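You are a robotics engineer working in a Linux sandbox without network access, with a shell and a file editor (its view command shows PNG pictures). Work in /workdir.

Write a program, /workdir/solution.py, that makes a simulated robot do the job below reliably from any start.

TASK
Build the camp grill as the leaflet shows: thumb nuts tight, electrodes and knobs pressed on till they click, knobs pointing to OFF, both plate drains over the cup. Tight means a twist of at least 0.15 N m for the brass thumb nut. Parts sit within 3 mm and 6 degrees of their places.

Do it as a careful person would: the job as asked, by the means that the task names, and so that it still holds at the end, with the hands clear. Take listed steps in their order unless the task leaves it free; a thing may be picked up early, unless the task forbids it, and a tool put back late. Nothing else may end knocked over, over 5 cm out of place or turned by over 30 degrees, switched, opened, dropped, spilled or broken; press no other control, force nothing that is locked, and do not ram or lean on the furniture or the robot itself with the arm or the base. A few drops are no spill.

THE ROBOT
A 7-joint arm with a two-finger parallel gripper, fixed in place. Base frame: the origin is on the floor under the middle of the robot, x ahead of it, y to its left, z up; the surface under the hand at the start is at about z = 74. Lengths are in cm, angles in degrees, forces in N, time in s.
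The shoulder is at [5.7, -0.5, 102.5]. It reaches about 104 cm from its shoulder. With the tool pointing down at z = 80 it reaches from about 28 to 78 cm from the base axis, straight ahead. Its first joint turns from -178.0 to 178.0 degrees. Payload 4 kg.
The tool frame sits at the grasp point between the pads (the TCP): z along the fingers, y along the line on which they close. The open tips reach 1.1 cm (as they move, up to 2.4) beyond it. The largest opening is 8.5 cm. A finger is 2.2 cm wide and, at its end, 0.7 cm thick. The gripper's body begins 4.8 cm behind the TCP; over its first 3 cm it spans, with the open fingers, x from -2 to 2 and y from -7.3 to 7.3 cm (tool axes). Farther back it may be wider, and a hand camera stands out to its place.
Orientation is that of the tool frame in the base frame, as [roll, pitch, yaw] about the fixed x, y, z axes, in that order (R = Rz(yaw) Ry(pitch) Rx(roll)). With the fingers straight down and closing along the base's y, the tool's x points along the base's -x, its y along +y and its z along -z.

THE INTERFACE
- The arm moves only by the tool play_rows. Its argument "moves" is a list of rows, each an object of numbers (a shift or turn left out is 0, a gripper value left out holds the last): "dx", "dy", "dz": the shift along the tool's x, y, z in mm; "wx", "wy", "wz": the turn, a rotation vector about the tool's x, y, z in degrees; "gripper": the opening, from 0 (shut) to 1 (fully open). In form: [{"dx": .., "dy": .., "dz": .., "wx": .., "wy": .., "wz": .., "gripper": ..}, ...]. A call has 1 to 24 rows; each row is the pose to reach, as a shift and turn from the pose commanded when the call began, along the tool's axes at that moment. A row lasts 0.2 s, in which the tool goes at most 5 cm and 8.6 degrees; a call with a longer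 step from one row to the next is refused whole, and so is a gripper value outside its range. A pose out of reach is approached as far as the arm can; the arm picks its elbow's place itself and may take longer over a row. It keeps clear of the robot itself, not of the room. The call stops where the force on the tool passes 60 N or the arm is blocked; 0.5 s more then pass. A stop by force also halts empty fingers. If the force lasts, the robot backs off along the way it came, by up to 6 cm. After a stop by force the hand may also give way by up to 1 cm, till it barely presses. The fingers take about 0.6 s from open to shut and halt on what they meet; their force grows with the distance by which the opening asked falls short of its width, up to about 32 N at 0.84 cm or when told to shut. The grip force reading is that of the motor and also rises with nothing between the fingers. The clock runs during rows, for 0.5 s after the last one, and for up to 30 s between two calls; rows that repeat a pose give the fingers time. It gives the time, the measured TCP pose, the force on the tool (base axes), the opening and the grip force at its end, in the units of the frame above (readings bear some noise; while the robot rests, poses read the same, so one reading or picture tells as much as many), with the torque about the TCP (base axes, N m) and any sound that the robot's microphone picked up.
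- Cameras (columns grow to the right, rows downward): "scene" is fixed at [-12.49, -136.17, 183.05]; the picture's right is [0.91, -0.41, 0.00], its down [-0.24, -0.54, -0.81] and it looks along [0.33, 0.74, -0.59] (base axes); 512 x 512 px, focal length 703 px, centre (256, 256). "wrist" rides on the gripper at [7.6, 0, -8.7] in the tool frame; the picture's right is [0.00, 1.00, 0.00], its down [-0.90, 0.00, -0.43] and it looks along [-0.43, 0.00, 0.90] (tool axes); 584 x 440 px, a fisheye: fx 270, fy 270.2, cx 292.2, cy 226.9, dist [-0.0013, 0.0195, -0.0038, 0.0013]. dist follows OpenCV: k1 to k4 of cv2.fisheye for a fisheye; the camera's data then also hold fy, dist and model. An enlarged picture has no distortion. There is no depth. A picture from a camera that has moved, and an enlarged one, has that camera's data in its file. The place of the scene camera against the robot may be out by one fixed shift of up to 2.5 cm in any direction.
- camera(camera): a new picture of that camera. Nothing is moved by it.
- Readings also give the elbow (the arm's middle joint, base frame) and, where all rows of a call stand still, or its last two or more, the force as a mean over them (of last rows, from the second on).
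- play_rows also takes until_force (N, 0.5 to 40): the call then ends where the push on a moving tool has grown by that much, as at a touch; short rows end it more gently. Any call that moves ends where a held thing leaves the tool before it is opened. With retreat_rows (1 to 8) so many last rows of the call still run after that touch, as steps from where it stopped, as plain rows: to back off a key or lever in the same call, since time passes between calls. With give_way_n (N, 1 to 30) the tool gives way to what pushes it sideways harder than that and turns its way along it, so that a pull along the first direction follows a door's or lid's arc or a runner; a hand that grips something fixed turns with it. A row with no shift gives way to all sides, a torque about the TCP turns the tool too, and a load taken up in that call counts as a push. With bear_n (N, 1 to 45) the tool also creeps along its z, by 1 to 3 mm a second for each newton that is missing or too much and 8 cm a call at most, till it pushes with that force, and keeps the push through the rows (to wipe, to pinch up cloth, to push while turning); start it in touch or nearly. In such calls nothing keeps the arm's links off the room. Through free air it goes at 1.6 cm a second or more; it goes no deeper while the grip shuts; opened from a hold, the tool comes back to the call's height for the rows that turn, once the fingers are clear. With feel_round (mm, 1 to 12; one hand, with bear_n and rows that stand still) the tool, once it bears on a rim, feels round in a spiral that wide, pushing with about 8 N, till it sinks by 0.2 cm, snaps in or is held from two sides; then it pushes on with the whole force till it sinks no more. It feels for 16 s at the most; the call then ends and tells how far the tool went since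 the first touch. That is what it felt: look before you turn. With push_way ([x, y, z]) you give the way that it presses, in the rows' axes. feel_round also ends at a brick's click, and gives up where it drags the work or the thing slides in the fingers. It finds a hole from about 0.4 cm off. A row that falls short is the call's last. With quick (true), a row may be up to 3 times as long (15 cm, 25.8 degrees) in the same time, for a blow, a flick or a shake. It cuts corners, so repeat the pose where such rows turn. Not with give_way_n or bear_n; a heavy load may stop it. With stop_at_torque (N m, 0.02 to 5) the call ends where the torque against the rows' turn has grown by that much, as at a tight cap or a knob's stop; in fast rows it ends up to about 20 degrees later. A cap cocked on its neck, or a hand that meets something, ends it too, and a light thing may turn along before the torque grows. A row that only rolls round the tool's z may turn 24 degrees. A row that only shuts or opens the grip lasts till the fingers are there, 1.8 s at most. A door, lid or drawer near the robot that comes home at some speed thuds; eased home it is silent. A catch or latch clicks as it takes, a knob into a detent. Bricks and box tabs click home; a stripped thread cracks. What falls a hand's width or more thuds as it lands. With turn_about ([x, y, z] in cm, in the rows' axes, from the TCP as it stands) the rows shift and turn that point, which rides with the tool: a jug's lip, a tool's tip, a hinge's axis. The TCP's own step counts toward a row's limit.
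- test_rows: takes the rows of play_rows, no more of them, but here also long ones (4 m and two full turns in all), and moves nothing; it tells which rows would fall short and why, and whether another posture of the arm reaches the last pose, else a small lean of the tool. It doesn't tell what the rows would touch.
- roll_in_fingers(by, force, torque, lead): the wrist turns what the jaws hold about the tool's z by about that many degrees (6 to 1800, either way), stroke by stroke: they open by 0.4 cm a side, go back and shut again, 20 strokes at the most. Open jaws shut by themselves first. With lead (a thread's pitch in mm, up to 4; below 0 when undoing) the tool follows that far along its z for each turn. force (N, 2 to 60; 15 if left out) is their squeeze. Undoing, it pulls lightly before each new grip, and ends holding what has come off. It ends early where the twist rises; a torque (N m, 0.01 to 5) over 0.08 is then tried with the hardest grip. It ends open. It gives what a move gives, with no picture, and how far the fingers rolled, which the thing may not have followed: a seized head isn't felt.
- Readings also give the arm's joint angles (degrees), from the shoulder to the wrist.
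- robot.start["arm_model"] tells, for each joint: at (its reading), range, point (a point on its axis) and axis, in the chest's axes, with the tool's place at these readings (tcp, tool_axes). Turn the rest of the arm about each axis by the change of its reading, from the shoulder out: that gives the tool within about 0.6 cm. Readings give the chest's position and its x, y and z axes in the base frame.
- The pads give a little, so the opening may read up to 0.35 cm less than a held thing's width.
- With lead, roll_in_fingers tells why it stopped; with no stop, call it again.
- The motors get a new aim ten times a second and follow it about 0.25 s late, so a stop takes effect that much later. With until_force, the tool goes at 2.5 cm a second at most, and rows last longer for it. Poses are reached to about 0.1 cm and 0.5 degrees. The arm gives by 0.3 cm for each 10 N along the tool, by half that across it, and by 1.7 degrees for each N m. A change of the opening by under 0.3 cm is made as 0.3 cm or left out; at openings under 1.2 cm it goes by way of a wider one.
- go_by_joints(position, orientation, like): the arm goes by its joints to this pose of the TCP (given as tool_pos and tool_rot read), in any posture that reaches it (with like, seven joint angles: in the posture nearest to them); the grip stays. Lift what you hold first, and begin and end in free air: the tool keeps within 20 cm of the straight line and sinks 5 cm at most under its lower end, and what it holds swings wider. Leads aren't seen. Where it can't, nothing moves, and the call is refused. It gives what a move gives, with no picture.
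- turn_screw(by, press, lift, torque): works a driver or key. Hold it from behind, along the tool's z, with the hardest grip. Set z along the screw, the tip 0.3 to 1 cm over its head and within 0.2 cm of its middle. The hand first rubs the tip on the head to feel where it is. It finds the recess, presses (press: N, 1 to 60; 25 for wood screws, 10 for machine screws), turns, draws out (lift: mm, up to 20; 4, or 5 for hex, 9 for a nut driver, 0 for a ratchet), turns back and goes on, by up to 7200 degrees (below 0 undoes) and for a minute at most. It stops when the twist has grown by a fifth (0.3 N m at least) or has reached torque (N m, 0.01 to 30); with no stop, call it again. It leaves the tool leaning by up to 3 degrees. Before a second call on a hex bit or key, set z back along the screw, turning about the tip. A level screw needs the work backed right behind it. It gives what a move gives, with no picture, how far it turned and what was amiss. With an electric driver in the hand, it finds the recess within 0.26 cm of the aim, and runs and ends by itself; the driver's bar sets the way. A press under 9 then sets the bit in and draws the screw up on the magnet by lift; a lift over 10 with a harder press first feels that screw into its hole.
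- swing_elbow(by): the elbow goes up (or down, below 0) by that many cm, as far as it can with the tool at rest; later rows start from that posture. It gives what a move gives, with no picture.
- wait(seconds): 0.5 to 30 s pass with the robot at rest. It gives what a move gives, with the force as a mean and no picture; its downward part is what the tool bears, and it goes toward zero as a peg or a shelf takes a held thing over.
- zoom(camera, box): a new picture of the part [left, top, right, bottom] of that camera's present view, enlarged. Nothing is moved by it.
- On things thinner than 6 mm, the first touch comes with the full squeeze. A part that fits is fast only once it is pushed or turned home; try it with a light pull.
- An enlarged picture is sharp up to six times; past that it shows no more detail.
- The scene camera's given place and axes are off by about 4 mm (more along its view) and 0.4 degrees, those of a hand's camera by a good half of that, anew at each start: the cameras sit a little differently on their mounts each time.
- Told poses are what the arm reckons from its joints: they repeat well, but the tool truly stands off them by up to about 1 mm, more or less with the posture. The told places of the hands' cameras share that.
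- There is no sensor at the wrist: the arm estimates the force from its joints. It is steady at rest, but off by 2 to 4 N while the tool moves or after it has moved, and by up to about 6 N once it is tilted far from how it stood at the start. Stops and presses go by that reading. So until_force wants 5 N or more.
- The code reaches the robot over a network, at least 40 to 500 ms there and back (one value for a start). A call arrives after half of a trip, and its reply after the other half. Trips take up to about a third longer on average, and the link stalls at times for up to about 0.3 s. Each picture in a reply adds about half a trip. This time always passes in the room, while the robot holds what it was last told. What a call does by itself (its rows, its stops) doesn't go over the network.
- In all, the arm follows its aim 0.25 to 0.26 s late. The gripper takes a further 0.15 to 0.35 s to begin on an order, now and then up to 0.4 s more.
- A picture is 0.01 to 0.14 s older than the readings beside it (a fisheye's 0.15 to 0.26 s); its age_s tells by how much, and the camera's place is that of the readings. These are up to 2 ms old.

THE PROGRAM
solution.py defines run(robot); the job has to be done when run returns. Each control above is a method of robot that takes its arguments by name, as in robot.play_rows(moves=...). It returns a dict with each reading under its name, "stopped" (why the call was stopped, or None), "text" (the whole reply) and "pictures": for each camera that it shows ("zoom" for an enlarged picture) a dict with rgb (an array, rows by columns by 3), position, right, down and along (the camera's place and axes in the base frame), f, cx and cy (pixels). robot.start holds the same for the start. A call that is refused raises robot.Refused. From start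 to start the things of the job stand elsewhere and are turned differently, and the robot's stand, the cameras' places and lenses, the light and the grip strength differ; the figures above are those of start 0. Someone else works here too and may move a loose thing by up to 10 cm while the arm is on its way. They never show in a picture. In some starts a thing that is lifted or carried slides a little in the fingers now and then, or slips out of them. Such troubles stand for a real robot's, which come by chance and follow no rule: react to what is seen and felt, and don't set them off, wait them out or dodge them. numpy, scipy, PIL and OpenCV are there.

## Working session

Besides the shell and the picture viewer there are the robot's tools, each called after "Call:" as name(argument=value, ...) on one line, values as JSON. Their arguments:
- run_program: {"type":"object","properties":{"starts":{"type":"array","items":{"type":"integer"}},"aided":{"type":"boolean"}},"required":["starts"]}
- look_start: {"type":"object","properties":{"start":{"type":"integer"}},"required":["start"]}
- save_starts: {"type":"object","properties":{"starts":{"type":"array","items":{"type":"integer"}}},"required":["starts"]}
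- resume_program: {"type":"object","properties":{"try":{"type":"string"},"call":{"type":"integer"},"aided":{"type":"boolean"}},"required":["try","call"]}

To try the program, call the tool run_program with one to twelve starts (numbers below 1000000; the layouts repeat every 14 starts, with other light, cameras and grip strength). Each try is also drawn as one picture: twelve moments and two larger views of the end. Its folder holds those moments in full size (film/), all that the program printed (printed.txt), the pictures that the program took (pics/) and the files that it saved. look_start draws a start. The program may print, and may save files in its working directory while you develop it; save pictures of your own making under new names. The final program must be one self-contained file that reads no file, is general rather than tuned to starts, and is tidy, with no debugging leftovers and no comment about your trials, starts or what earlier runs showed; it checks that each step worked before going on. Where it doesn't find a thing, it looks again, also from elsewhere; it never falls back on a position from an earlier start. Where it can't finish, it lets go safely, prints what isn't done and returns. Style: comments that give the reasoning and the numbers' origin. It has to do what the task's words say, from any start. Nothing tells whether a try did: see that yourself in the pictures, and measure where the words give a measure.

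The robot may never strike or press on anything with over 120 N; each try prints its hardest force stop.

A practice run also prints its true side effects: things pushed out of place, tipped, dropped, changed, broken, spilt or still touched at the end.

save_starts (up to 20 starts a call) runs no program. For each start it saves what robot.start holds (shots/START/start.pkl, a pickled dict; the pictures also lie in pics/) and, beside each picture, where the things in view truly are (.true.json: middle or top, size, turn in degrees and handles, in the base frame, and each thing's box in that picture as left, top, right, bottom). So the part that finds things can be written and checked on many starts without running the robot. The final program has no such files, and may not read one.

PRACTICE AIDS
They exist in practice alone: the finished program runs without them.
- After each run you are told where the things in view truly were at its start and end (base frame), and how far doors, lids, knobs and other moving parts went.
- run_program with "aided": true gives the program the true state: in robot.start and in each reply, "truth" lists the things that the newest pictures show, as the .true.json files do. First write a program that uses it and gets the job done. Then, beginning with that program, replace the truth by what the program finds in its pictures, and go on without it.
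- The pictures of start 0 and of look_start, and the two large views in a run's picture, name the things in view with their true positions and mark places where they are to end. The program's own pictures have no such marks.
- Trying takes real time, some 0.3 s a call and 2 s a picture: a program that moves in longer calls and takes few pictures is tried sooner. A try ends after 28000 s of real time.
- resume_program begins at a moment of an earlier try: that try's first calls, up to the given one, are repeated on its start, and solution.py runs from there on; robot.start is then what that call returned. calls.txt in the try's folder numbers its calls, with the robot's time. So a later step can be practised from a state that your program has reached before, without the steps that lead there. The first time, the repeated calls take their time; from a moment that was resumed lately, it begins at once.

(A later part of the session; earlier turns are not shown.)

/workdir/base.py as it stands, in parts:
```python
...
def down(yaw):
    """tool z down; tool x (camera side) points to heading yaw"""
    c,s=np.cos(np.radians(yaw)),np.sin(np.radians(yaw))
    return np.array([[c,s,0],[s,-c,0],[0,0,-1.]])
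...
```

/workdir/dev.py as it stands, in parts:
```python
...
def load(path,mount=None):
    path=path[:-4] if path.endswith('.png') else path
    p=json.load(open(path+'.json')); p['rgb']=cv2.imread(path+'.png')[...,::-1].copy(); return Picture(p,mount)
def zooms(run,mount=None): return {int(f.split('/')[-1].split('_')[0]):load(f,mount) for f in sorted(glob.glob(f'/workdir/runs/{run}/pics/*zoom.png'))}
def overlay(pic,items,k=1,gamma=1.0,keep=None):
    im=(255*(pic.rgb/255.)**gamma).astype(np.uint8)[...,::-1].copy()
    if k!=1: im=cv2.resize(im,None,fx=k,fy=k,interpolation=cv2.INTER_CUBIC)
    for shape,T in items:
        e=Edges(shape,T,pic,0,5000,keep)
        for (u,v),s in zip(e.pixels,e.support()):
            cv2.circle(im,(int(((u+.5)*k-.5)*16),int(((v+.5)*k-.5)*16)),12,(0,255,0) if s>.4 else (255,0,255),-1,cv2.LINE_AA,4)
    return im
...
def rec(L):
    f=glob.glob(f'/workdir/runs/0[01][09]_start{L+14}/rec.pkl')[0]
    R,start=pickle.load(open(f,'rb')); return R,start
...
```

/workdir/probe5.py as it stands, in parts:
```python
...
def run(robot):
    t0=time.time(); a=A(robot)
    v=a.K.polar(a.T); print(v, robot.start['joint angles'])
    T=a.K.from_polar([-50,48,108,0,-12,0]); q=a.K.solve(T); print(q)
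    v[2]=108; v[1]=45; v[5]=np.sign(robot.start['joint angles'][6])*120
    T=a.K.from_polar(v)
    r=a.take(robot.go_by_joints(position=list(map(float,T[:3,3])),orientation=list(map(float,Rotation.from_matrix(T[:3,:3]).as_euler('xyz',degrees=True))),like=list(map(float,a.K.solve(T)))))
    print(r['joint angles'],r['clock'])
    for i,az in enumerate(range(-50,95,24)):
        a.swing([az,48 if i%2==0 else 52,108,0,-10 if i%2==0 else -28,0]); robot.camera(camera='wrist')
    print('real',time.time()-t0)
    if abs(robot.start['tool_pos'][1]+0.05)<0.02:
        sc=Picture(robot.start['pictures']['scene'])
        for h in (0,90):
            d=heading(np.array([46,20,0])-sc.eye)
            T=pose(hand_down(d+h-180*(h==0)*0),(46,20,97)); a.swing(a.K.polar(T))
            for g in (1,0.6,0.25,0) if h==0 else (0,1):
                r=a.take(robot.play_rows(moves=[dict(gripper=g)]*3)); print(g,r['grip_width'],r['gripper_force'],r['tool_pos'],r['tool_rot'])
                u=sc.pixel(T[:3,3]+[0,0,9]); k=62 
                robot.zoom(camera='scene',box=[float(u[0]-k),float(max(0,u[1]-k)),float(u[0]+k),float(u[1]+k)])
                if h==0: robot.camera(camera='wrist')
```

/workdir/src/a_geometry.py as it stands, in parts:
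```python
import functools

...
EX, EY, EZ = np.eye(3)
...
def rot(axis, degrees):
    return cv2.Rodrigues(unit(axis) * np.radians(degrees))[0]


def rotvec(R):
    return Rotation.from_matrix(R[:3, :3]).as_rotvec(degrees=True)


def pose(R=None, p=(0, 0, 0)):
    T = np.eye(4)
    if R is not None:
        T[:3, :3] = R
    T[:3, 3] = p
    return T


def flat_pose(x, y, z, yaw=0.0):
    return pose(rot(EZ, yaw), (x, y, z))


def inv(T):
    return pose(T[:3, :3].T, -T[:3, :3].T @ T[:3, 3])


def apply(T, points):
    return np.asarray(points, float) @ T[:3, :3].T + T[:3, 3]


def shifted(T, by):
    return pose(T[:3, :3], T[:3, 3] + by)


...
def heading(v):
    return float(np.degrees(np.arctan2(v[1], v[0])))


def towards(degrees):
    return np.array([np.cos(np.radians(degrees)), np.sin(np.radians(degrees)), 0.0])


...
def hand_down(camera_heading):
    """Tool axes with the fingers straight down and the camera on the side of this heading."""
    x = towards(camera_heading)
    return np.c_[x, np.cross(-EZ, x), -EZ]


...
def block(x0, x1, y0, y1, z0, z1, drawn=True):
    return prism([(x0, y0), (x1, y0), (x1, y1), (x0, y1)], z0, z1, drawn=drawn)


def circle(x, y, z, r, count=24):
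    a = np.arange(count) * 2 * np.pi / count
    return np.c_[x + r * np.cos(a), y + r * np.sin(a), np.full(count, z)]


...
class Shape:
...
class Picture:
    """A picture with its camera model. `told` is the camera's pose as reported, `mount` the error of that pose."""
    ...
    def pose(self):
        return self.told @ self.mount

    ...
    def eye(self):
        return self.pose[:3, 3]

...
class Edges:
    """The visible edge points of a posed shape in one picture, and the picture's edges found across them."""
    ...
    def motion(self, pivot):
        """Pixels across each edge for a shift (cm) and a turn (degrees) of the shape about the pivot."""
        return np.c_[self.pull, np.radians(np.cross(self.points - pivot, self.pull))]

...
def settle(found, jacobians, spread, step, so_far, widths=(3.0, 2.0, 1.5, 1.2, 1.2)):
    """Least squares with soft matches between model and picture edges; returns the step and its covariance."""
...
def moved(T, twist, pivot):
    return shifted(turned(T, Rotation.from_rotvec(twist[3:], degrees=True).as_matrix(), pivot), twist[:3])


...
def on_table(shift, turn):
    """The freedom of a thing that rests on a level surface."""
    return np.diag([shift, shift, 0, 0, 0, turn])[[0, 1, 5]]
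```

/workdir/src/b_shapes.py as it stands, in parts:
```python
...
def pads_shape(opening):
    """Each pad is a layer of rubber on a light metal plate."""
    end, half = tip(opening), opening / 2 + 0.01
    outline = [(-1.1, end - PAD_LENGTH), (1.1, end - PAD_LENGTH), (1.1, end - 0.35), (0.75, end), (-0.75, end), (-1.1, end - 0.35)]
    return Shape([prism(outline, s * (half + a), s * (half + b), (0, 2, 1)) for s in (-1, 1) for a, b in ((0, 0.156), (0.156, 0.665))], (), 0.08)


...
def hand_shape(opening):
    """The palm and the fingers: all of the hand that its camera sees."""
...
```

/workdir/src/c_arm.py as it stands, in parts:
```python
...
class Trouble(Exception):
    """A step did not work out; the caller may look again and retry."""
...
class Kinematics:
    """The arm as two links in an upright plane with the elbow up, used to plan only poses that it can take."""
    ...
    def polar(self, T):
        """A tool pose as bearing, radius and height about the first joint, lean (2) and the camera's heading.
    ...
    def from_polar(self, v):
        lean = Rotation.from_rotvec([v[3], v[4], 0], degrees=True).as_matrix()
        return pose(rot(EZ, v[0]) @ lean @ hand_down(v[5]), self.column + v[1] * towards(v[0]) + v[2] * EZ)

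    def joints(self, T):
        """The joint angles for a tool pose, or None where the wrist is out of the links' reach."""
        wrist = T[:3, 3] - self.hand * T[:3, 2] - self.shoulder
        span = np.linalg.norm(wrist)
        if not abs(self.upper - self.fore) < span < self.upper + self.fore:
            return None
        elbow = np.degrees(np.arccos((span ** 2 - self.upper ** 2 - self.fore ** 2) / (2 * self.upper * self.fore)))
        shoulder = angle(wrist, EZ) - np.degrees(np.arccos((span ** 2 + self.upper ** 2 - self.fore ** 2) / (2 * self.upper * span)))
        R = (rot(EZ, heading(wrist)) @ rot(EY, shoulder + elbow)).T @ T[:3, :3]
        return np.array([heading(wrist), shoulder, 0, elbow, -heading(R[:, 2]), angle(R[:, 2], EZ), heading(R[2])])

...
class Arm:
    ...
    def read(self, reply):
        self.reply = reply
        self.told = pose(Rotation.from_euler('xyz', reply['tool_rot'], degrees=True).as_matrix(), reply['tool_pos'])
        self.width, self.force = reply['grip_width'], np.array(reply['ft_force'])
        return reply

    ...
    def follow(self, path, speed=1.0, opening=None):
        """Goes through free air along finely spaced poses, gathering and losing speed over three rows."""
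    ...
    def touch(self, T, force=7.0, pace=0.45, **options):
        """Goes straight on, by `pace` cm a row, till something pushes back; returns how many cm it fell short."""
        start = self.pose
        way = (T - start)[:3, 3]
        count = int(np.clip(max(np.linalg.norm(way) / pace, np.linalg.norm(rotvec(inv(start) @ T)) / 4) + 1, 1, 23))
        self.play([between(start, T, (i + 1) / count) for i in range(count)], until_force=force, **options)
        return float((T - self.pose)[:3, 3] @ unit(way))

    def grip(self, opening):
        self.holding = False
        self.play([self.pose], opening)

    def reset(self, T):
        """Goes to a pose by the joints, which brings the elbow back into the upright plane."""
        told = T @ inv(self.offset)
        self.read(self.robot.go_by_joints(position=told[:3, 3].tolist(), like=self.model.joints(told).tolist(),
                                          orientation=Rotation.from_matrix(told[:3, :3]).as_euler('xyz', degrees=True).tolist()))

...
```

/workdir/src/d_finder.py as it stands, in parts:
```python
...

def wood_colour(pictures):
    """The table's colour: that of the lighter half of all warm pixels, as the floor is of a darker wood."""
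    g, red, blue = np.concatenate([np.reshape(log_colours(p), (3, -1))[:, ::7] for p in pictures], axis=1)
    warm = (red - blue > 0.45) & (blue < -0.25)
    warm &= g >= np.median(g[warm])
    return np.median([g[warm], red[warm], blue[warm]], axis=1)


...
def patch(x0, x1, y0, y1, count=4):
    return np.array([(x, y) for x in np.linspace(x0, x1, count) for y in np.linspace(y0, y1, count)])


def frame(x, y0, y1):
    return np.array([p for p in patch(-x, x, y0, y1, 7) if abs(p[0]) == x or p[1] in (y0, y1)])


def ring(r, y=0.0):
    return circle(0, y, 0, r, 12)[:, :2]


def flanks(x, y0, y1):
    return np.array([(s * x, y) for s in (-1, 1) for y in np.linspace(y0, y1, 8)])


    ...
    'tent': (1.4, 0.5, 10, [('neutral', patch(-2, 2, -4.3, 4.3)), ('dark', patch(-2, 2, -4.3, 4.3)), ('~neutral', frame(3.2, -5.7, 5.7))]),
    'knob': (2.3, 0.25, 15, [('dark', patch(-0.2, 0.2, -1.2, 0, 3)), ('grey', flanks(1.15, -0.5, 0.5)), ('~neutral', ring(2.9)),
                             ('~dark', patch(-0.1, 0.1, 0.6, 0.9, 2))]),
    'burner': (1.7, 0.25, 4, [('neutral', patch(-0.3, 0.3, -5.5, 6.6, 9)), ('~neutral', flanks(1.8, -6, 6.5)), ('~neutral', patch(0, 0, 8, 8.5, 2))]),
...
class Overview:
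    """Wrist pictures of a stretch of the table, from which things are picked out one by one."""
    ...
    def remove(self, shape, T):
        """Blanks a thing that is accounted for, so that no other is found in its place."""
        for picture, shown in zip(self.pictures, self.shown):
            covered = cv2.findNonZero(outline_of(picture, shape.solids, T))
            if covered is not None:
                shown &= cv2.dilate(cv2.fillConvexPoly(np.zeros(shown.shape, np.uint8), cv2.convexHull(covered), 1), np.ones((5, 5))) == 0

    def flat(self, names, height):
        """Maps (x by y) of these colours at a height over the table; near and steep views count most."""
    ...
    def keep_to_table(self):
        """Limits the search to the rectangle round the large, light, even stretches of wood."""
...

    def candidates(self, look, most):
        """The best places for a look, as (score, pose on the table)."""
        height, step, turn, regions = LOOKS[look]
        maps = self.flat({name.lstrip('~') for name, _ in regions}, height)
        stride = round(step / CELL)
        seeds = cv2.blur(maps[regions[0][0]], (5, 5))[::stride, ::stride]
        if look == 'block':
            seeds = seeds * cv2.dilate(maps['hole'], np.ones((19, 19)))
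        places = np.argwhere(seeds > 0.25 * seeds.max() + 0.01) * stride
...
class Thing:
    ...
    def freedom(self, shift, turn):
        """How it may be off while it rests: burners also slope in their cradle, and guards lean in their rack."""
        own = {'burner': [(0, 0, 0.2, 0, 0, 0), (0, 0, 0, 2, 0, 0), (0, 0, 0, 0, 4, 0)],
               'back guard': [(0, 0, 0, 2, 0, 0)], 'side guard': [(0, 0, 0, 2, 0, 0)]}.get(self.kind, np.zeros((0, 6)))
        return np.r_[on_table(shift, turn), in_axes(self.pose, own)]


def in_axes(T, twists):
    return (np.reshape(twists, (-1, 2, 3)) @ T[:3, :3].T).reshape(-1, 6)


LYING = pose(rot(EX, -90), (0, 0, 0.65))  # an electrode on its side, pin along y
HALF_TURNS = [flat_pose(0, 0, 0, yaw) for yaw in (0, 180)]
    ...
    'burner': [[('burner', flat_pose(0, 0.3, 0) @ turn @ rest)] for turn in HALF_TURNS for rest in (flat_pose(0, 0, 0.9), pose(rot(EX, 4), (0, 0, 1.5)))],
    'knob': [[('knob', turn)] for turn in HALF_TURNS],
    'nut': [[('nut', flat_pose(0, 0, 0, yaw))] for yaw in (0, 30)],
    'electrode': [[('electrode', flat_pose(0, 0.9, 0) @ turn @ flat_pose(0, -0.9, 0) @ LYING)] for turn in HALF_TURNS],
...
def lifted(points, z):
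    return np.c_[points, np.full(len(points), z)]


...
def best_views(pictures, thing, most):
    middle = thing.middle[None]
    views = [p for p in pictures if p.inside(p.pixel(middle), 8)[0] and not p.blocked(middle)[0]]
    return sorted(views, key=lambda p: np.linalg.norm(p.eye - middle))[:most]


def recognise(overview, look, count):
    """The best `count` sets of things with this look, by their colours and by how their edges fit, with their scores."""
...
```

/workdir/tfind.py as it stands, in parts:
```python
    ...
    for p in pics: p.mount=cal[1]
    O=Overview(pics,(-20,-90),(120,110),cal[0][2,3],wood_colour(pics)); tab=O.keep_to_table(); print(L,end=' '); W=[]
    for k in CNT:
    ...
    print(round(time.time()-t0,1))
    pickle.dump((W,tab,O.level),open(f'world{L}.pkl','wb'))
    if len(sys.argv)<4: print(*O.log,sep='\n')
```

```bash
cd /workdir && python - <<'E'
s=open('src/d_finder.py').read()
s=s.replace("""    'knob': (2.3, 0.25, 15, [('dark', patch(-0.2, 0.2, -1.2, 0, 3)), ('grey', flanks(1.15, -0.5, 0.5)), ('~neutral', ring(2.9)),
                             ('~dark', patch(-0.1, 0.1, 0.6, 0.9, 2))]),""","""    'knob': (2.7, 0.25, 10, [('neutral', patch(-1, 1, -1, 0.1)), ('red', patch(-0.1, 0.1, 0.55, 0.9, 2)), ('dark', patch(-0.2, 0.2, -1.3, 0, 3)),
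                             ('grey', flanks(1.15, -0.5, 0.5))]),""")
s=s.replace("    'knob': [[('knob', turn)] for turn in HALF_TURNS],\n","")
s=s.replace("""               'back guard': [(0, 0, 0, 2, 0, 0)], 'side guard': [(0, 0, 0, 2, 0, 0)]}.get(self.kind, np.zeros((0, 6)))""",
"""               'guard': [(2 * shift, 0, 0, 0, 0, 0), (0, 0, 0, 2, 0, 0)]}.get(self.kind.split()[-1], np.zeros((0, 6)))""")
open('src/d_finder.py','w').write(s)
E
cat > src/e_world.py <<'E'


# ---------------------------------------------------------------- what stands where, and what the hand may touch

def cloud(shape, spacing):
    """Points all over a shape, from the lines between the corners of each solid."""
    points = []
    for solid in shape.solids:
        corners = solid.corners[::1 + len(solid.corners) // 40]
        shares = np.linspace(0, 1, int(2 * solid.radius / spacing) + 2)[:, None, None, None]
        points.append((corners[:, None] * shares + corners[None] * (1 - shares)).reshape(-1, 3))
    points = np.concatenate(points)
    cells, first = np.unique(np.floor(points / spacing), axis=0, return_index=True)
    return np.r_[points[first], shape.corners]


@functools.lru_cache(64)
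def finger_cloud(opening):
    return cloud(Shape(hand_shape(opening).solids[1:], (), 5.0), 0.45)


@functools.lru_cache(16)
def thing_cloud(kind):
    return cloud(SHAPES[kind], 1.5)


WRIST_CLOUD = cloud(WRIST, 1.5)


class Relief:
    """The height of everything on the table, as maps in which the things are grown sideways by a few margins."""
    CELL, LOW, SIZE = 0.2, np.array([-60.0, -120.0]), (950, 1200)
    MARGINS = (0.8, 0.4, 0.0)

    def __init__(self, things, level):
        self.level = level
        heights = np.full(self.SIZE, level, np.float32)
        for thing in things:
            for solid in thing.shape.solids:
                cells = (apply(thing.pose, solid.corners)[:, :2] - self.LOW) / self.CELL
                (i0, j0), (i1, j1) = np.clip([cells.min(0), cells.max(0) + 2], 0, self.SIZE).astype(int)
                normals = solid.planes[:, :3] @ thing.pose[:3, :3].T
                room = (normals @ thing.pose[:3, 3] - solid.planes[:, 3] + 0.03
                        - (self.LOW + self.CELL * np.mgrid[i0:i1, j0:j1].transpose(1, 2, 0)) @ normals[:, :2].T)
                slope = np.where(np.abs(normals[:, 2]) < 1e-4, 1e-4, normals[:, 2])
                top, bottom = (room / slope)[..., slope > 0].min(-1), (room / slope)[..., slope < 0].max(-1)
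                heights[i0:i1, j0:j1] = np.maximum(heights[i0:i1, j0:j1], np.where(top > bottom, top, level))
        self.maps = {margin: cv2.dilate(heights, cv2.getStructuringElement(cv2.MORPH_ELLIPSE, (2 * round(margin / self.CELL) + 1,) * 2))
                     for margin in (*self.MARGINS, 1.6)}

    def above(self, points, margin):
        """How far the lowest of these points is above what lies under it."""
        i, j = np.clip(np.rint((points[:, :2] - self.LOW) / self.CELL), 0, np.subtract(self.SIZE, 1)).astype(int).T
        return float((points[:, 2] - self.maps[margin][i, j]).min())

    def room(self, T, opening):
        """The margin that the fingers have round them at this pose, or None where the hand would touch."""
        wrist = apply(T, WRIST_CLOUD)
        # The low wooden stands, up to 2 cm high, may be missing from the maps.
        if wrist[:, 2].min() > self.level + 2 and self.above(wrist, 0.8) > 0.2:
            fingers = apply(T, finger_cloud(round(opening, 1)))
            return next((margin for margin in self.MARGINS if self.above(fingers, margin) > -0.02), None)


class World:
    def __init__(self, level, wood):
        self.level, self.wood = level, wood
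        self.things = []
        self.bare = np.zeros((0, 3))  # places where the table was seen to be clear

    def all(self, kind):
        return [thing for thing in self.things if thing.kind == kind]

    def relief(self, without=None):
        return Relief([thing for thing in self.things if thing is not without], self.level)


def route(model, relief, start, goal, opening, load=None):
    """Finely spaced poses from start to goal: up, round the robot and down, as low and as direct as is clear.

    load holds the points of a carried thing in the tool frame.
    """
    a, b = model.polar(start), model.polar(goal)
    points = np.r_[WRIST_CLOUD, finger_cloud(round(opening, 1))[::6], np.zeros((0, 3)) if load is None else load]
    # Near its ends the way may be as tight as the ends themselves are.
    ends = [(T, min(1.5, relief.above(apply(T, points), 1.6)) - 0.1) for T in (start, goal)]
    for rise, radius in sorted(itertools.product((0, 3, 6, 10, 15, 22), (99, 64, 52, 42)), key=lambda x: x[0] + (99 - x[1]) / 6):
        tops = [np.r_[v[0], min(v[1], radius), max(a[2], b[2]) + rise, v[3:]] for v in (a, b)]
        for top in tops:
            top[3:5] *= 1 if radius > 60 else 0.4
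        stops = [a, *tops, b]
        path = [start] + [model.from_polar(u + (v - u) * t) for u, v in zip(stops, stops[1:])
                          for t in np.linspace(0, 1, int(np.abs((v - u) / [2, 1.5, 1.5, 3, 3, 6]).max()) + 2)[1:]]
        least = min(0, model.ease(start), model.ease(goal)) - 1
        if all(model.ease(T) > least and relief.above(apply(T, points), 1.6) >
               min([1.5] + [gap for end, gap in ends if np.linalg.norm((T - end)[:2, 3]) < 1]) for T in path):
            return path
    raise Trouble('there is no clear way')
E
sed -i 's/^import functools$/import functools\nimport itertools/' src/a_geometry.py
cat > src/f_plans.py <<'E'


# ---------------------------------------------------------------- grasps, and the moves that take a thing to its place

class Grasp:
    """A tool pose in a thing's frame. `gap` is the opening on the way in; `cost` ranks it among the others."""

    def __init__(self, point, camera_heading, lean, width, lowest, gap, cost=0.0, rest=np.eye(4), final=True):
        # A lean turns the tool about the closing line, above 0 with the camera up. The pads' lowest corner comes down
        # to `lowest`, and the stretch of the pads that lies at the point's height is centred on the point.
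        R = hand_down(camera_heading) @ rot(EY, lean)
        end = tip(width)
        outline = np.array([(-1.1, 0, end - PAD_LENGTH), (-1.1, 0, end), (1.1, 0, end), (1.1, 0, end - PAD_LENGTH)]) @ R.T
        outline = np.linspace(outline, np.roll(outline, -1, axis=0), 80).reshape(-1, 3)
        lift = lowest - outline[:, 2].min()
        along = outline[outline[:, 2] + lift < point[2]] @ towards(camera_heading)
        along = along[outline[outline[:, 2] + lift < point[2], 2] + lift > point[2] - 0.06]
        place = np.array([point[0], point[1], lift]) - (along.min() + along.max()) / 2 * towards(camera_heading)
        self.pose = inv(rest) @ pose(R, place)
        self.width, self.gap, self.final = width, min(gap, FULL_OPENING), final
        self.cost = cost + abs(lean) / 10


def plate_grasps(s):
    """The rim is pinched with one pad inside; the outer side rim is nearest to the plate's weight and always free."""
    return [Grasp(point, way + turn, lean, 0.35, 1.3, 1.7, cost)
            for point, way, cost in (((-s * 7.38, 0.6, 2), 90, 0), ((0, 9.33, 2), 0, 2)) for turn in (0, 180) for lean in (0,)]


def guard_grasps(half):
    return [Grasp((x, 0, 7.4), 0, lean, 0.3, 6.7, 2.0, abs(x) / 2) for x, lean in ((0, 0), (-1, 15), (-2, 30))]


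GRASPS = {
    'burner': [Grasp((0, -0.9, 0), way, lean, 1.8, -0.68, 3.4, cost) for way, cost in ((90, 0), (-90, 2)) for lean in (0, -12, 12, 25)],
    'nut': [Grasp((0, 0, 1.5), 0, 0, 2.15, 0.95, 4.0)] +
           [Grasp((0, 0, 1.3), 0, lean, 2.15, 0.3, 4.0, final=False) for lean in (-15, 15, 30, 42, 54)],
    # Lying, the electrode is taken from over its pin, so that the hand is still above it once it stands.
    'electrode': [Grasp((0, 1.0, 0.65), 90 * np.sign(-lean or 1), lean, 1.3, 0.12, 2.8, -abs(lean) / 10 + cost, LYING)
                  for lean, cost in ((-40, 1), (-35, 1.5), (50, 1), (57, 1.5))] +
                 [Grasp((0, 0.85, 0.65), way, lean, 1.3, 0.15, 2.8, 0, LYING, False) for way in (90, -90) for lean in (0, -15, 15, 30, 42)] +
                 [Grasp((0, 0, 1.0), 0, lean, 1.3, 0.3, 2.6) for lean in (0, 12, 24)],
    'tent': [Grasp((0, y, 0.6), 90, lean, 4.82, 0.15, 6.4, abs(y) / 2) for y in (0, -1.6, 1.6) for lean in (0, -12, 15, 30)],
    'knob': [Grasp((0, -0.1, 2.3), way, lean, 1.14, 1.78, 3.0, final=abs(lean) < 20) for way in (90, -90) for lean in (0, 15, 30)] +
            [Grasp((0, 0, 0.6), way, lean, 3.82, 0.15, 5.6, 2, final=False) for way in range(0, 360, 45) for lean in (0, 20, 35, 48)],
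    'cup': [Grasp((0, 0, 3.3), 90, lean, 5.6, 2.5, 7.2, final=lean < 20) for lean in (0, 15)] +
           [Grasp((0, 0, 2.5), way, lean, width, 1.5, width + 1.8, 1, final=False) for way, width in ((90, 5.6), (0, 3.8)) for lean in (0, 20, 35, 48)],
    'flat plate': plate_grasps(1), 'ribbed plate': plate_grasps(-1),
    'back guard': guard_grasps(8.9), 'side guard': guard_grasps(5.8),
}
# Turns about its own z that leave a thing looking the same.
TWINS = {'nut': 6, 'electrode': 24, 'tent': 2, 'cup': 2, 'back guard': 2, 'side guard': 2}
HOVER = 7.0


class Place:
    """A pose for a thing: `final` in the grill, a `hole` of the wooden block, or else on the table."""

    def __init__(self, T, final=False, hole=None):
        self.pose, self.final, self.hole = T, final, hole


def holds(model, relief, kind, place, setting):
    """For each grasp that works at a place: its cost there, and the thing's pose that goes with it."""
    count, found = TWINS.get(kind, 1), {}
    for index, grasp in enumerate(GRASPS[kind]):
        if place.final and not grasp.final:
            continue
        for k in range(count):
            T = place.pose @ flat_pose(0, 0, 0, 360 * k / count)
            tool = T @ grasp.pose
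            if abs(tool[2, 1]) > 0.13 or tool[2, 2] > -0.5:
                continue
            ease = min(model.ease(tool), model.ease(shifted(tool, HOVER * EZ)))
            if ease > 0:
                # A thing is set down with the fingers opened by only 0.3 cm a side, and may drop the last bit into a hole.
                room = relief.room(shifted(tool, 0.35 * EZ * (setting and kind == 'electrode')), grasp.width + 0.6 if setting else grasp.gap)
                if room is not None:
                    cost = grasp.cost / 2 + 4 * (0.8 - room) + max(0, 25 - ease) / 6 + abs(model.polar(tool)[5]) / 300
                    found[index] = min(found.get(index, (99, None)), (cost, T), key=lambda x: x[0])
    return found


def resting_places(world, model, relief, thing, goal):
    """Where a thing may be set down on its way, to be taken afresh: on bare table, or an electrode in the block."""
    reach = np.linalg.norm((world.bare - model.column)[:, :2], axis=1)
    order = np.argsort(np.abs(reach - 56) + 0.15 * np.linalg.norm(world.bare - thing.middle, axis=1))
    rest = LYING if thing.kind == 'electrode' else flat_pose(0, 0, -thing.shape.corners[:, 2].min())
    spots, places = [], []
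    for spot in world.bare[order]:
        round_it = np.concatenate([circle(*spot[:2], world.level + 0.1, r) for r in np.arange(0, thing.shape.radius + 3, 1.5)])
        if all(np.linalg.norm(spot - other) > 9 for other in spots) and relief.above(round_it, 1.6) > 0:
            spots.append(spot)
            places += [Place(flat_pose(*spot, heading(spot - model.column) + yaw) @ rest) for yaw in range(0, 360, 45)]
            if len(spots) == 3:
                break
    if thing.kind == 'electrode':
        places += [Place(stand.pose @ flat_pose(x, 0, BLOCK_TOP), hole=stand) for stand in world.all('block') for x in (-BLOCK_HOLE_X, BLOCK_HOLE_X)]
    return places


def plan(world, model, thing, goal):
    """The cheapest chain of moves to the goal, as (grasp, pose when taken, place, pose when set down) for each move."""
    relief = world.relief(without=thing)
    here = holds(model, relief, thing.kind, Place(thing.pose), False)
    there = holds(model, relief, thing.kind, goal, True)

    def move(taken, set_down, place):
        shared = [(taken[i][0] + set_down[i][0] + 6, i) for i in taken if i in set_down]
        cost, i = min(shared, default=(np.inf, None))
        return cost, [] if i is None else [(GRASPS[thing.kind][i], taken[i][1], place, set_down[i][1])]

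    best = move(here, there, goal)
    if best[0] > 15 and here and there:
        stops = [(place, holds(model, relief, thing.kind, place, True), holds(model, relief, thing.kind, place, False))
                 for place in resting_places(world, model, relief, thing, goal)]
        reached = [move(here, set_down, place) for place, set_down, _ in stops]
        for _ in range(2):
            for (cost, chain), (_, _, taken) in zip(list(reached), stops):
                last = move(taken, there, goal)
                best = min(best, (cost + last[0], chain + last[1]), key=lambda x: x[0])
                for k, (place, set_down, _) in enumerate(stops):
                    step = move(taken, set_down, place)
                    reached[k] = min(reached[k], (cost + step[0], chain + step[1]), key=lambda x: x[0])
    if not np.isfinite(best[0]):
        raise Trouble(f'the hand cannot take the {thing.kind} where it lies' if not here else f'the {thing.kind} cannot be brought to its place')
    return best


# The leaflet's steps 2 to 9, each with its kind and its pose in the box's frame.
STEPS = [('burner', flat_pose(s * BURNER_X, STUD_Y - TAB_HOLE_Y, BURNER_Z)) for s in (-1, 1)] + \
        [('nut', flat_pose(s * BURNER_X, STUD_Y, BURNER_Z + 0.2)) for s in (-1, 1)] + \
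        [('electrode', flat_pose(s * SOCKET_X, SOCKET_Y, SOCKET_TOP)) for s in (-1, 1)] + \
        [('tent', flat_pose(s * BURNER_X, 0.11, SADDLE_TOP)) for s in (-1, 1)] + \
        [('knob', flat_pose(s * STEM_X, STEM_Y, DECK_TOP + 0.2)) for s in (-1, 1)] + \
        [('cup', flat_pose(0, RECESS_Y, 3.0))] + \
        [('flat plate', flat_pose(-7.7, 2.08, RIM_TOP - 0.8)), ('ribbed plate', flat_pose(7.7, 2.08, RIM_TOP - 0.8))] + \
        [('back guard', flat_pose(0, BACK_SLOT_Y, CLIP_FLOOR))] + \
        [('side guard', flat_pose(s * SIDE_SLOT_X, SIDE_SLOT_Y, CLIP_FLOOR, 90)) for s in (-1, 1)]
E
python - <<'E'
s=open('/workdir/src/d_finder.py').read()
s=s.replace('''    def candidates(self, look, most):''','''    def bare_places(self):
        """Points, 2 cm apart, round which the table is plain wood for 3 cm."""
        maps = self.flat(['wood', 'brightness'], 0)
        step = cv2.morphologyEx(cv2.blur(maps['brightness'], (3, 3)), cv2.MORPH_GRADIENT, np.ones((5, 5)))
        plain = cv2.erode(((maps['wood'] > 0.7) & (step < 0.11)).astype(np.uint8), np.ones((25, 25)))
        return lifted(self.low + 8 * CELL * np.argwhere(plain[::8, ::8]), self.level)

    def candidates(self, look, most):''')
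open('/workdir/src/d_finder.py','w').write(s)
s=open('/workdir/tfind.py').read()
s=s.replace("print(L,end=' '); W=[]","print(L,end=' '); W=[]; bare=O.bare_places()").replace("(W,tab,O.level)","(W,bare,O.level)")
open('/workdir/tfind.py','w').write(s)
E
(python tfind.py 0 1 2 3 4 5 6 > o1.txt &  python tfind.py 7 8 9 10 11 12 13 > o2.txt; wait; cat o1.txt o2.txt)
cat > tplan.py <<'E'
from dev import *
import time
for L in map(int,sys.argv[1:]):
    R,start=rec(L); K=Kinematics(start); Wl,bare,level=pickle.load(open(f'world{L}.pkl','rb')); t0=time.time()
    W=World(level,None); W.bare=bare; W.things=[Thing(*x) for x in Wl]; B=W.all('box')[0].pose; print(L,len(bare),end=' ')
    for kind,T in STEPS:
        th=min([t for t in W.all(kind) if not t.placed],key=lambda t:np.linalg.norm(t.middle-K.column))
        try:
            c,ch=plan(W,K,th,Place(B@T,True)); print(f'{kind[:3]} {c:.0f}:'+'>'.join(str(GRASPS[kind].index(m[0]))+('h' if m[2].hole else '') for m in ch),end=' ')
        except Trouble as e: print('[',kind,'FAIL', 'take' if 'take' in str(e) else 'put',']',end=' ')
        th.pose=B@T; th.placed=True
    print(round(time.time()-t0))
E
(python tplan.py 0 1 2 3 4 5 6 > o1.txt &  python tplan.py 7 8 9 10 11 12 13 > o2.txt; wait; cat o1.txt o2.txt)
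```

```text
0 box 0.42 lea 0.63 pla 0.58 pla 0.57 [back guard 0.8 1]gua 0.23 ten 0.60 ten 0.55 kno 0.44 kno 0.38 bur 0.38 bur 0.35 cup 0.22 blo 0.53 nut 0.36 nut 0.29 ele 0.29 ele 0.28 20.5
1 box 0.50 lea 0.53 pla 0.67 pla 0.60 [side guard 0.7 1]gua 0.31 ten 0.68 ten 0.59 kno 0.39 kno 0.24 bur 0.38 bur 0.36 cup 0.28 blo 0.56 nut 0.45 nut 0.38 ele 0.30 ele 0.24 22.3
2 box 0.44 lea 0.59 pla 0.61 pla 0.60 [side guard 0.9 -0]gua 0.34 ten 0.66 ten 0.59 kno 0.44 kno 0.41 bur 0.43 bur 0.38 cup 0.19 blo 0.46 nut 0.38 nut 0.33 ele 0.30 ele 0.25 21.0
3 box 0.43 lea 0.58 pla 0.66 pla 0.66 [side guard 1.4 -1]gua 0.24 ten 0.75 ten 0.57 kno 0.57 kno 0.42 bur 0.54 bur 0.47 cup 0.29 blo 0.66 nut 0.47 nut 0.43 ele 0.41 ele 0.26 20.7
4 box 0.42 lea 0.60 pla 0.64 pla 0.64 gua 0.18 ten 0.67 ten 0.61 kno 0.52 kno 0.46 bur 0.46 bur 0.45 cup 0.21 blo 0.59 nut 0.43 nut 0.40 ele 0.38 ele 0.28 19.7
5 box 0.52 lea 0.55 pla 0.65 pla 0.60 gua 0.27 ten 0.61 ten 0.60 kno 0.42 kno 0.41 bur 0.42 bur 0.42 cup 0.27 blo 0.51 nut 0.44 nut 0.42 ele 0.33 ele 0.29 22.2
6 box 0.48 lea 0.53 pla 0.64 pla 0.60 gua 0.38 ten 0.70 ten 0.65 kno 0.47 kno 0.40 bur 0.39 bur 0.36 cup 0.25 blo 0.46 nut 0.44 nut 0.41 ele 0.29 ele 0.28 33.7
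7 box 0.43 lea 0.57 pla 0.62 pla 0.62 [back guard 0.8 -0]gua 0.27 ten 0.67 ten 0.59 kno 0.45 kno 0.44 bur 0.48 bur 0.34 cup 0.27 blo 0.52 nut 0.47 nut 0.42 ele 0.26 ele 0.25 22.2
8 box 0.41 lea 0.54 pla 0.61 pla 0.56 [back guard 0.9 0]gua 0.30 ten 0.62 ten 0.61 kno 0.43 kno 0.29 bur 0.37 bur 0.34 cup 0.21 blo 0.44 nut 0.34 nut 0.33 ele 0.32 ele 0.29 22.0
9 box 0.51 lea 0.54 pla 0.67 pla 0.62 [side guard 0.9 -1]gua 0.22 ten 0.66 ten 0.64 kno 0.48 kno 0.42 bur 0.49 bur 0.48 cup 0.23 blo 0.49 nut 0.45 nut 0.41 ele 0.36 [electrode 1.4 -178]ele 0.32 22.0
10 box 0.35 lea 0.57 pla 0.61 pla 0.55 gua 0.17 ten 0.60 ten 0.57 kno 0.38 kno 0.33 bur 0.36 bur 0.34 cup 0.24 blo 0.43 nut 0.34 [nut 0.1 -14]nut 0.25 ele 0.19 ele 0.19 22.6
11 box 0.48 lea 0.58 pla 0.67 pla 0.62 gua 0.17 ten 0.59 ten 0.46 kno 0.35 kno 0.34 bur 0.43 bur 0.40 cup 0.15 blo 0.57 nut 0.35 nut 0.30 ele 0.33 ele 0.31 23.4
12 box 0.38 lea 0.52 pla 0.64 pla 0.62 [side guard 1.4 -0]gua 0.18 ten 0.64 ten 0.51 kno 0.47 kno 0.40 bur 0.49 bur 0.45 cup 0.24 blo 0.49 nut 0.41 nut 0.37 ele 0.34 ele 0.31 20.0
13 box 0.44 lea 0.58 pla 0.62 pla 0.59 [side guard 0.8 1]gua 0.25 ten 0.65 ten 0.54 kno 0.41 kno 0.40 bur 0.37 bur 0.35 cup 0.34 blo 0.44 nut 0.43 [nut 0.3 -25]nut 0.36 ele 0.29 ele 0.28 20.7
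0 331 [ burner FAIL take ] bur 6:0 nut 6:0 nut 6:0 [ electrode FAIL take ] ele 14:9>3 ten 12:4 ten 9:0 kno 8:0 kno 9:0 cup 8:0 fla 6:0 rib 9:2 bac 8:0 sid 10:1 sid 11:1 2
1 368 bur 7:0 bur 7:0 nut 6:0 nut 9:0 ele 19:4>3 ele 18:2>3 ten 9:4 ten 9:8 kno 8:1 kno 15:2>0 cup 8:0 fla 8:3 rib 7:0 bac 7:0 sid 9:0 sid 8:1 4
2 471 bur 8:1 bur 8:1 nut 8:0 nut 9:0 ele 12:2 ele 15:0 ten 9:8 ten 9:0 kno 8:0 kno 7:0 cup 7:0 fla 6:0 rib 6:0 bac 8:1 [ side guard FAIL take ] sid 8:1 2
3 470 bur 8:1 bur 10:0 nut 6:0 nut 6:0 ele 19:1>2 ele 13:2 ten 11:9 ten 12:9 kno 8:0 kno 8:0 cup 8:0 [ flat plate FAIL take ] rib 6:0 [ back guard FAIL take ] [ side guard FAIL take ] [ side guard FAIL take ] 2
4 349 bur 8:1 bur 8:1 nut 6:0 nut 6:0 ele 13:2 ele 15:1 ten 11:9 ten 9:8 kno 7:3 kno 8:0 cup 14:1 fla 9:0 rib 6:0 bac 9:0 sid 10:1 sid 12:1 1
5 409 bur 8:0 bur 7:0 nut 6:0 nut 17:4>0 ele 17:4>3 ele 20:6>3 ten 9:8 ten 9:8 kno 7:0 kno 8:1 cup 8:0 fla 6:0 rib 8:2 bac 8:1 sid 13:2 [ side guard FAIL put ] 4
6 478 bur 6:0 bur 8:1 nut 6:0 nut 15:3>0 ele 16:4>2 ele 16:9>2 [ tent FAIL take ] ten 9:8 kno 7:0 kno 7:0 cup 9:0 fla 9:3 [ ribbed plate FAIL take ] bac 6:0 sid 8:0 sid 6:0 4
7 446 bur 11:0 bur 6:0 nut 6:0 nut 14:2>0 ele 16:4>2 ele 17:6>2 ten 9:8 ten 9:0 kno 7:0 kno 10:0 cup 9:0 fla 8:3 rib 6:0 bac 8:0 sid 8:0 sid 7:0 4
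8 401 bur 6:0 bur 8:1 nut 7:0 nut 16:3>0 ele 16:4>3 ele 17:6>2 ten 9:8 ten 9:4 kno 6:0 kno 11:0 cup 12:1 fla 6:0 rib 6:0 bac 6:0 sid 8:0 sid 7:0 4
9 482 bur 9:0 bur 8:1 nut 6:0 nut 7:0 ele 18:5>2 ele 15:4>3 ten 13:9 ten 8:8 kno 6:0 kno 10:1 cup 6:0 fla 7:0 rib 6:0 bac 10:1 sid 12:2 sid 11:1 3
10 387 [ burner FAIL take ] bur 7:0 nut 6:0 nut 14:2>0 ele 12:2 ele 18:7>3 ten 9:8 ten 9:8 kno 7:0 kno 8:0 cup 7:0 fla 7:0 rib 6:0 bac 6:0 sid 9:0 sid 8:1 3
11 443 [ burner FAIL take ] bur 7:0 nut 6:0 nut 6:0 ele 18:4>3 ele 16:4>3 ten 10:9 ten 9:4 kno 8:0 kno 8:4 cup 19:9>0 fla 7:1 rib 6:0 bac 10:1 sid 12:2 sid 11:2 4
12 382 bur 14:2 bur 8:0 nut 6:0 nut 6:0 ele 17:10>2 ele 17:4>2 ten 14:5 ten 10:9 kno 7:3 kno 8:0 cup 10:0 [ flat plate FAIL take ] rib 6:0 [ back guard FAIL take ] [ side guard FAIL take ] [ side guard FAIL take ] 3
13 366 bur 13:5 bur 6:0 nut 15:3>0 nut 18:4>0 ele 19:9>3 ele 15:0 ten 9:8 ten 8:9 kno 6:3 kno 6:0 cup 8:0 fla 7:1 [ ribbed plate FAIL take ] bac 8:0 sid 9:1 sid 7:0 4
```

```bash
cd /workdir
cat > src/g_job.py <<'E'


# ---------------------------------------------------------------- the job

def calibrate(shape, T, pictures):
    """Finds the wrist camera's error on its mount, along with the pose of a shape seen with the hand turned several ways."""
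    freedom = np.diag([0.3, 0.3, 0.3, 0, 0, 1])[[0, 1, 2, 5]]
    spread = np.r_[np.ones(4), [0.15] * 3, [0.2] * 3]  # the mount is off by some 2.5 mm and 0.25 degrees in all
    mount, so_far = np.eye(4), np.zeros(10)
    for width in (6, 4, 2.5, 1.6, 1.3, 1.3):
        pivot = apply(T, shape.middle)
        found = [Edges(shape, T, picture, 0.5, 1500) for picture in pictures]
        jacobians = [np.c_[e.motion(pivot) @ freedom.T, -e.motion(e.picture.eye) @ in_axes(e.picture.pose, np.eye(6)).T] for e in found]
        step, _ = settle(found, jacobians, spread, 0 * spread, so_far, (width, width, 0.8 * width, 0.8 * width))
        so_far += step
        T, mount = moved(T, step[:4] @ freedom, pivot), mount @ moved(np.eye(4), step[4:], np.zeros(3))
        for picture in pictures:
            picture.mount = mount
    return T, mount


def around(point, radius):
    return point + radius * np.array(list(itertools.product((-1, 1), repeat=3)))


def offset(A, B, point=(0, 0, 0)):
    """How far two poses differ: cm at a point of the thing, and degrees."""
    return float(np.linalg.norm(apply(A, point) - apply(B, point))), float(np.linalg.norm(rotvec(inv(A) @ B)))


KIT = {'box': 1, 'leaflet': 1, 'plate': 2, 'guards': 1, 'tent': 2, 'knob': 2, 'burner': 2, 'cup': 1, 'block': 1, 'nut': 2, 'electrode': 2}


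class Job:
    def __init__(self, robot):
        self.arm = Arm(robot)
        self.model = self.arm.model
        self.world = self.box = None
        self.held = self.in_hand = None

    # ---- getting about

    def load(self):
        return None if self.held is None else apply(self.in_hand, thing_cloud(self.held.kind))

    def hover(self, T, opening, least=HOVER):
        """The pose over T at which the hand and its load are 1.5 cm clear of all that is below."""
        points = np.r_[WRIST_CLOUD, finger_cloud(round(opening, 1)), np.zeros((0, 3)) if self.held is None else self.load()]
        return shifted(T, EZ * max(least, min(14, 1.6 - self.world.relief(self.held).above(apply(T, points), 1.6))))

    def travel(self, T, opening=None):
        width = max(self.arm.width, opening or 0)
        path = route(self.model, self.world.relief(self.held), self.arm.pose, T, width, self.load())
        self.arm.follow(path, 1.0 if self.held is None else 0.7, opening)

    def swing(self, polar):
        """A move high over the table, for use while it is not yet known what stands on it."""
        self.arm.follow([self.model.from_polar(v) for v in np.linspace(self.model.polar(self.arm.pose), polar, 40)])

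    def look(self, points=None, without=None):
        """A wrist picture that knows what may hide the thing looked at."""
        picture = self.arm.look(points)
        if self.held:
            self.held.pose = self.arm.pose @ self.in_hand
        picture.blockers += [(thing.shape, thing.pose, 0.03) for thing in self.world.things
                             if thing is not without and np.linalg.norm((thing.middle - picture.eye)[:2]) < 20 + thing.shape.radius]
        return picture

    # ---- the first look round

    def survey(self):
        arm, start = self.arm, self.arm.robot.start
        pictures = [Picture(data) for data in start['pictures'].values()]
        first = Overview(pictures, (-40, -100), (110, 100), TABLE, wood_colour(pictures[:1])).candidates('box', 1)
        here = self.model.polar(arm.pose)
        middle = heading(first[0][1][:3, 3] - self.model.column) if first else here[0]
        arm.reset(self.model.from_polar([here[0], 42, TABLE + 36, 0, 0, 110 * np.sign(start['joint angles'][6])]))
        pictures = []
        for i, bearing in enumerate(np.linspace(-63, 63, 8) * (1 if here[0] < middle else -1)):
            # By turns the camera looks at the near and at the far half of the table.
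            self.swing([middle + bearing, *((38, TABLE + 33, 0, 0), (52, TABLE + 33, 0, -25))[i % 2], 0])
            pictures.append(arm.look())
        wood = wood_colour(pictures)
        box = recognise(Overview(pictures, (-40, -100), (110, 100), TABLE, wood), 'box', 1)[0][1][0]
        box.pose = fit(box.shape, box.pose, best_views(pictures, box, 4), np.diag([0.4, 0.4, 0.8, 0, 0, 1])[[0, 1, 2, 5]])[0]
        self.calibrate(box)
        for picture in pictures:
            picture.mount = arm.mount
        self.world, self.box = World(box.pose[2, 3], wood), box
        overview = Overview(pictures, (-40, -100), (120, 110), self.world.level, wood)
        overview.keep_to_table()
        self.world.bare = overview.bare_places()
        for look, count in KIT.items():
            for _, things in [(1, [box])] if look == 'box' else recognise(overview, look, count):
                for thing in things:
                    self.world.things.append(thing)
                    overview.remove(thing.shape, thing.pose)
                    for picture in pictures:
                        picture.blockers.append((thing.shape, thing.pose, 0))

    def calibrate(self, box):
        arm, middle, pictures = self.arm, apply(box.pose, (0, 0, 5)), []
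        bearing = heading(middle - self.model.column)
        for turn, lean in ((-120, 0), (0, -25), (120, 0), (0, 0)):
            R = rot(EZ, bearing) @ rot(EY, lean) @ hand_down(turn)
            eye = middle - (36 if lean else 33) * R @ rot(EY, -12) @ EZ  # 12 degrees off the tool's axis is the middle of the free view
            self.swing(self.model.polar(pose(R, eye - R @ arm.camera[:3, 3])))
            pictures.append(arm.look(box.corners))
        box.pose = fit(box.shape, box.pose, pictures, on_table(0.3, 1))[0]
        box.pose, arm.mount = calibrate(box.shape, box.pose, pictures)
        # The pads stand about 1 mm off the told pose, and it is they that have to meet the parts.
        arm.grip(3.0)
        pads = pads_shape(arm.width)
        picture = arm.look(apply(arm.pose, pads.corners))
        picture.blockers = []
        T, shown, _ = fit(pads, arm.pose, [picture], np.diag([0.2, 0.2, 0.2, 0, 0, 0])[:3], keep=lambda p: (p[:, 0] > 0.6) | (abs(p[:, 1]) < 1.75))
        if shown > 0.3:
            arm.offset = inv(arm.told) @ T
        log('mount', arm.mount[:3, 3], rotvec(arm.mount), 'pads', arm.offset[:3, 3], shown, 'box', box.pose[:3, 3], heading(box.pose[:3, 0]))

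    # ---- taking

    def inspect(self, thing):
        """Looks closely at a thing where it is thought to rest, and corrects its pose. False if it is not there."""
        picture = self.look(thing.corners if thing.shape.radius > 4 else around(thing.middle, thing.shape.radius + 0.2), thing)
        T, shown, _ = fit(thing.shape, thing.pose, [picture], thing.freedom(0.3, 8 if thing.shape.radius < 3 else 2))
        log('inspect', thing.kind, offset(T, thing.pose), shown)
        if shown > 0.25:
            thing.pose = T
        return shown > 0.25

    def take(self, thing, goal):
        """Picks a thing up for the first move toward its goal; returns where it is to be set down."""
        arm = self.arm
        for _ in range(5):
            grasp, thing.pose, place, target = plan(self.world, self.model, thing, goal)[1][0]
            planned = thing.pose
            log('take', thing.kind, GRASPS[thing.kind].index(grasp), self.model.polar(planned @ grasp.pose), '->', self.model.polar(target @ grasp.pose))
            self.travel(self.hover(planned @ grasp.pose, FULL_OPENING), FULL_OPENING)
            if not self.inspect(thing):
                raise Trouble('not there')
            shift, turn = offset(thing.pose, planned)
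            if shift > 1.5 or turn > 20:
                continue
            T = thing.pose @ grasp.pose
            arm.go(shifted(T, EZ * (arm.pose[2, 3] - T[2, 3])), opening=grasp.gap)
            arm.go(shifted(T, EZ * 2.5))
            short = arm.touch(T)
            log('short', short, (arm.pose - T)[:3, 3], arm.force)
            arm.grip(0)
            log('width', arm.width, arm.reply['gripper_force'], arm.force)
            if abs(arm.width + 0.15 - grasp.width) > 0.5:
                raise Trouble('missed')
            arm.holding, self.held, self.in_hand = grasp.width, thing, inv(grasp.pose)
            arm.go(self.hover(T, grasp.width, 3), 0.4)
            return grasp, place, target

    # ---- bringing

    def weigh_up(self):
        """Measures how the held thing sits in the fingers: it may have slid along the pads, or turned between them."""
        thing, arm = self.held, self.arm
        T = arm.pose @ self.in_hand
        picture = self.look(apply(T, thing.shape.corners), thing)
        sigmas = {'burner': (4, 3, 0.5), 'nut': (1, 3, 6), 'flat plate': (3, 2, 0.5), 'ribbed plate': (3, 2, 0.5)}.get(thing.kind, (1, 3, 0.7))
        freedom = in_axes(arm.pose, np.diag([0.2, 0.05, 0.12, *sigmas]))
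        T, shown, left = fit(thing.shape, T, [picture], freedom, apply(arm.pose, (0, 0, tip(arm.holding) - 0.6)))
        change = inv(arm.pose) @ T @ inv(self.in_hand)
        log('in hand', apply(change, (0, 0, 1.7)) - (0, 0, 1.7), rotvec(change), shown, left)
        self.in_hand = inv(arm.pose) @ T

    def sight(self, base, target):
        """Measures the box or the block afresh round a place on it, from where the hand is now; returns the place."""
        picture = self.look(around(target[:3, 3], 3.5), base)
        T, shown, left = fit(base.shape, base.pose, [picture], np.diag([0.15, 0.15, 0.05, 0, 0, 0.15])[[0, 1, 2, 5]], target[:3, 3])
        log('sight', (T @ inv(base.pose) @ target - target)[:3, 3], rotvec(inv(base.pose) @ T)[2], shown, left)
        return T @ inv(base.pose) @ target

    def tool_for(self, target):
        return target @ inv(self.in_hand)

    def let_go(self, grasp):
        arm, thing = self.arm, self.held
        thing.pose = arm.pose @ self.in_hand
        self.held = None
        arm.grip(grasp.width + 0.7)
        arm.go(shifted(arm.pose, 2 * EZ), 0.3)
        arm.go(self.hover(arm.pose, FULL_OPENING, 3))

    def bring(self, grasp, place, target):
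        arm, thing = self.arm, self.held
        self.travel(self.hover(self.tool_for(target), grasp.width, 4))
        self.weigh_up()
        if place.final:
            arm.go(shifted(self.tool_for(target), EZ * (ENTRY[thing.kind] + 0.7)), 0.6)
            target = self.sight(self.box, target)
            self.mate(grasp, target)
        else:
            arm.go(shifted(self.tool_for(target), EZ), 0.6)
            log('down', arm.touch(shifted(self.tool_for(target), -0.05 * EZ), 5, 0.25), arm.force)
            self.let_go(grasp)
            thing.pose = target

    def mate(self, grasp, target):
        arm, thing = self.arm, self.held
        T = self.tool_for(target)
        arm.go(shifted(T, EZ * (ENTRY[thing.kind] + 0.3)), 0.3)
        log('aim', (arm.pose - T)[:3, 3], rotvec(arm.pose @ inv(T)), arm.force)
        short = arm.touch(shifted(T, -0.3 * EZ), 6, 0.25) - 0.3
        log('mate', short, (arm.pose - T)[:3, 3], arm.force, arm.reply['text'][:200])
        self.let_go(grasp)
        thing.pose, thing.placed = target, True

    def step(self, kind, T):
        goal = Place(self.box.pose @ T, True)
        thing = min((t for t in self.world.all(kind) if not t.placed), key=lambda t: np.linalg.norm(t.middle - self.model.column))
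        while not thing.placed:
            self.bring(*self.take(thing, goal))


TABLE = 74.0
# How far over its place a part first meets the box.
ENTRY = {'burner': 1.6, 'nut': 1.2, 'electrode': 1.3, 'tent': 0.6, 'knob': 1.7, 'cup': 2.4, 'flat plate': 0.8, 'ribbed plate': 0.8,
         'back guard': 2.7, 'side guard': 2.7}
E
cat > harness.py <<'E'
import sys; sys.path.insert(0,'/workdir')
import dev, pickle, time, traceback, os, cv2, numpy as np
G=vars(dev)
class Proxy:
    def __init__(s,r,n=0): s.r=r; s.n=n; s.start=r.start; s.Refused=r.Refused
    def __getattr__(s,k):
        f=getattr(s.r,k)
        def g(**a):
            s.n+=1; return f(**a)
        return g
P=None
def fmt(x):
    if isinstance(x,(float,np.floating)): return f'{x:.2f}'
    if isinstance(x,(tuple,list,np.ndarray)): return '('+' '.join(fmt(y) for y in x)+')'
    return str(x)
def log(*a): print(f'[{P.n}]',*map(fmt,a),flush=True)
G['log']=log
_fit=G['fit']; LAST={}
def fit(shape,T,pictures,*a,**k):
    r=_fit(shape,T,pictures,*a,**k)
    if len(pictures)==1 and pictures[0].dist is None:
        name=[n for n,s in dev.SHAPES.items() if s is shape]; LAST[P.n]=LAST.get(P.n,0)+1
        cv2.imwrite(f'o{P.n:04d}_{LAST[P.n]}_{(name+["x"])[0].replace(" ","")}.jpg',dev.overlay(pictures[0],[(shape,r[0])],1,.7,k.get('keep')))
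    return r
G['fit']=fit
def save(job,name):
    r=job.arm.robot; job.arm.robot=None
    shapes=[t.shape for t in job.world.things]
    for t in job.world.things: t.shape=None
    pickle.dump((P.n,job),open(f'ck_{name}.pkl','wb'))
    for t,s in zip(job.world.things,shapes): t.shape=s
    job.arm.robot=r; print(f'== checkpoint {name} call {P.n} clock {job.arm.reply["clock"]}',flush=True)
def restore(robot,path):
    n,job=pickle.load(open('/workdir/runs/'+path,'rb'))
    for t in job.world.things: t.shape=dev.SHAPES[t.kind]
    P.n=n; job.arm.robot=P
    return job
def begin(robot):
    global P
    P=Proxy(robot); return P
E
cat > solution.py <<'E'
import sys; sys.path.insert(0,'/workdir')
import harness as H
from dev import *
def run(robot):
    job=Job(H.begin(robot)); job.survey(); H.save(job,'survey')
    for t in job.world.things: print(t.kind,t.pose[:3,3].round(1),end='; ')
    for i in (0,1):
        job.step(*STEPS[i]); H.save(job,i)
E
python -c "import dev"
```

```text
(no output)
```

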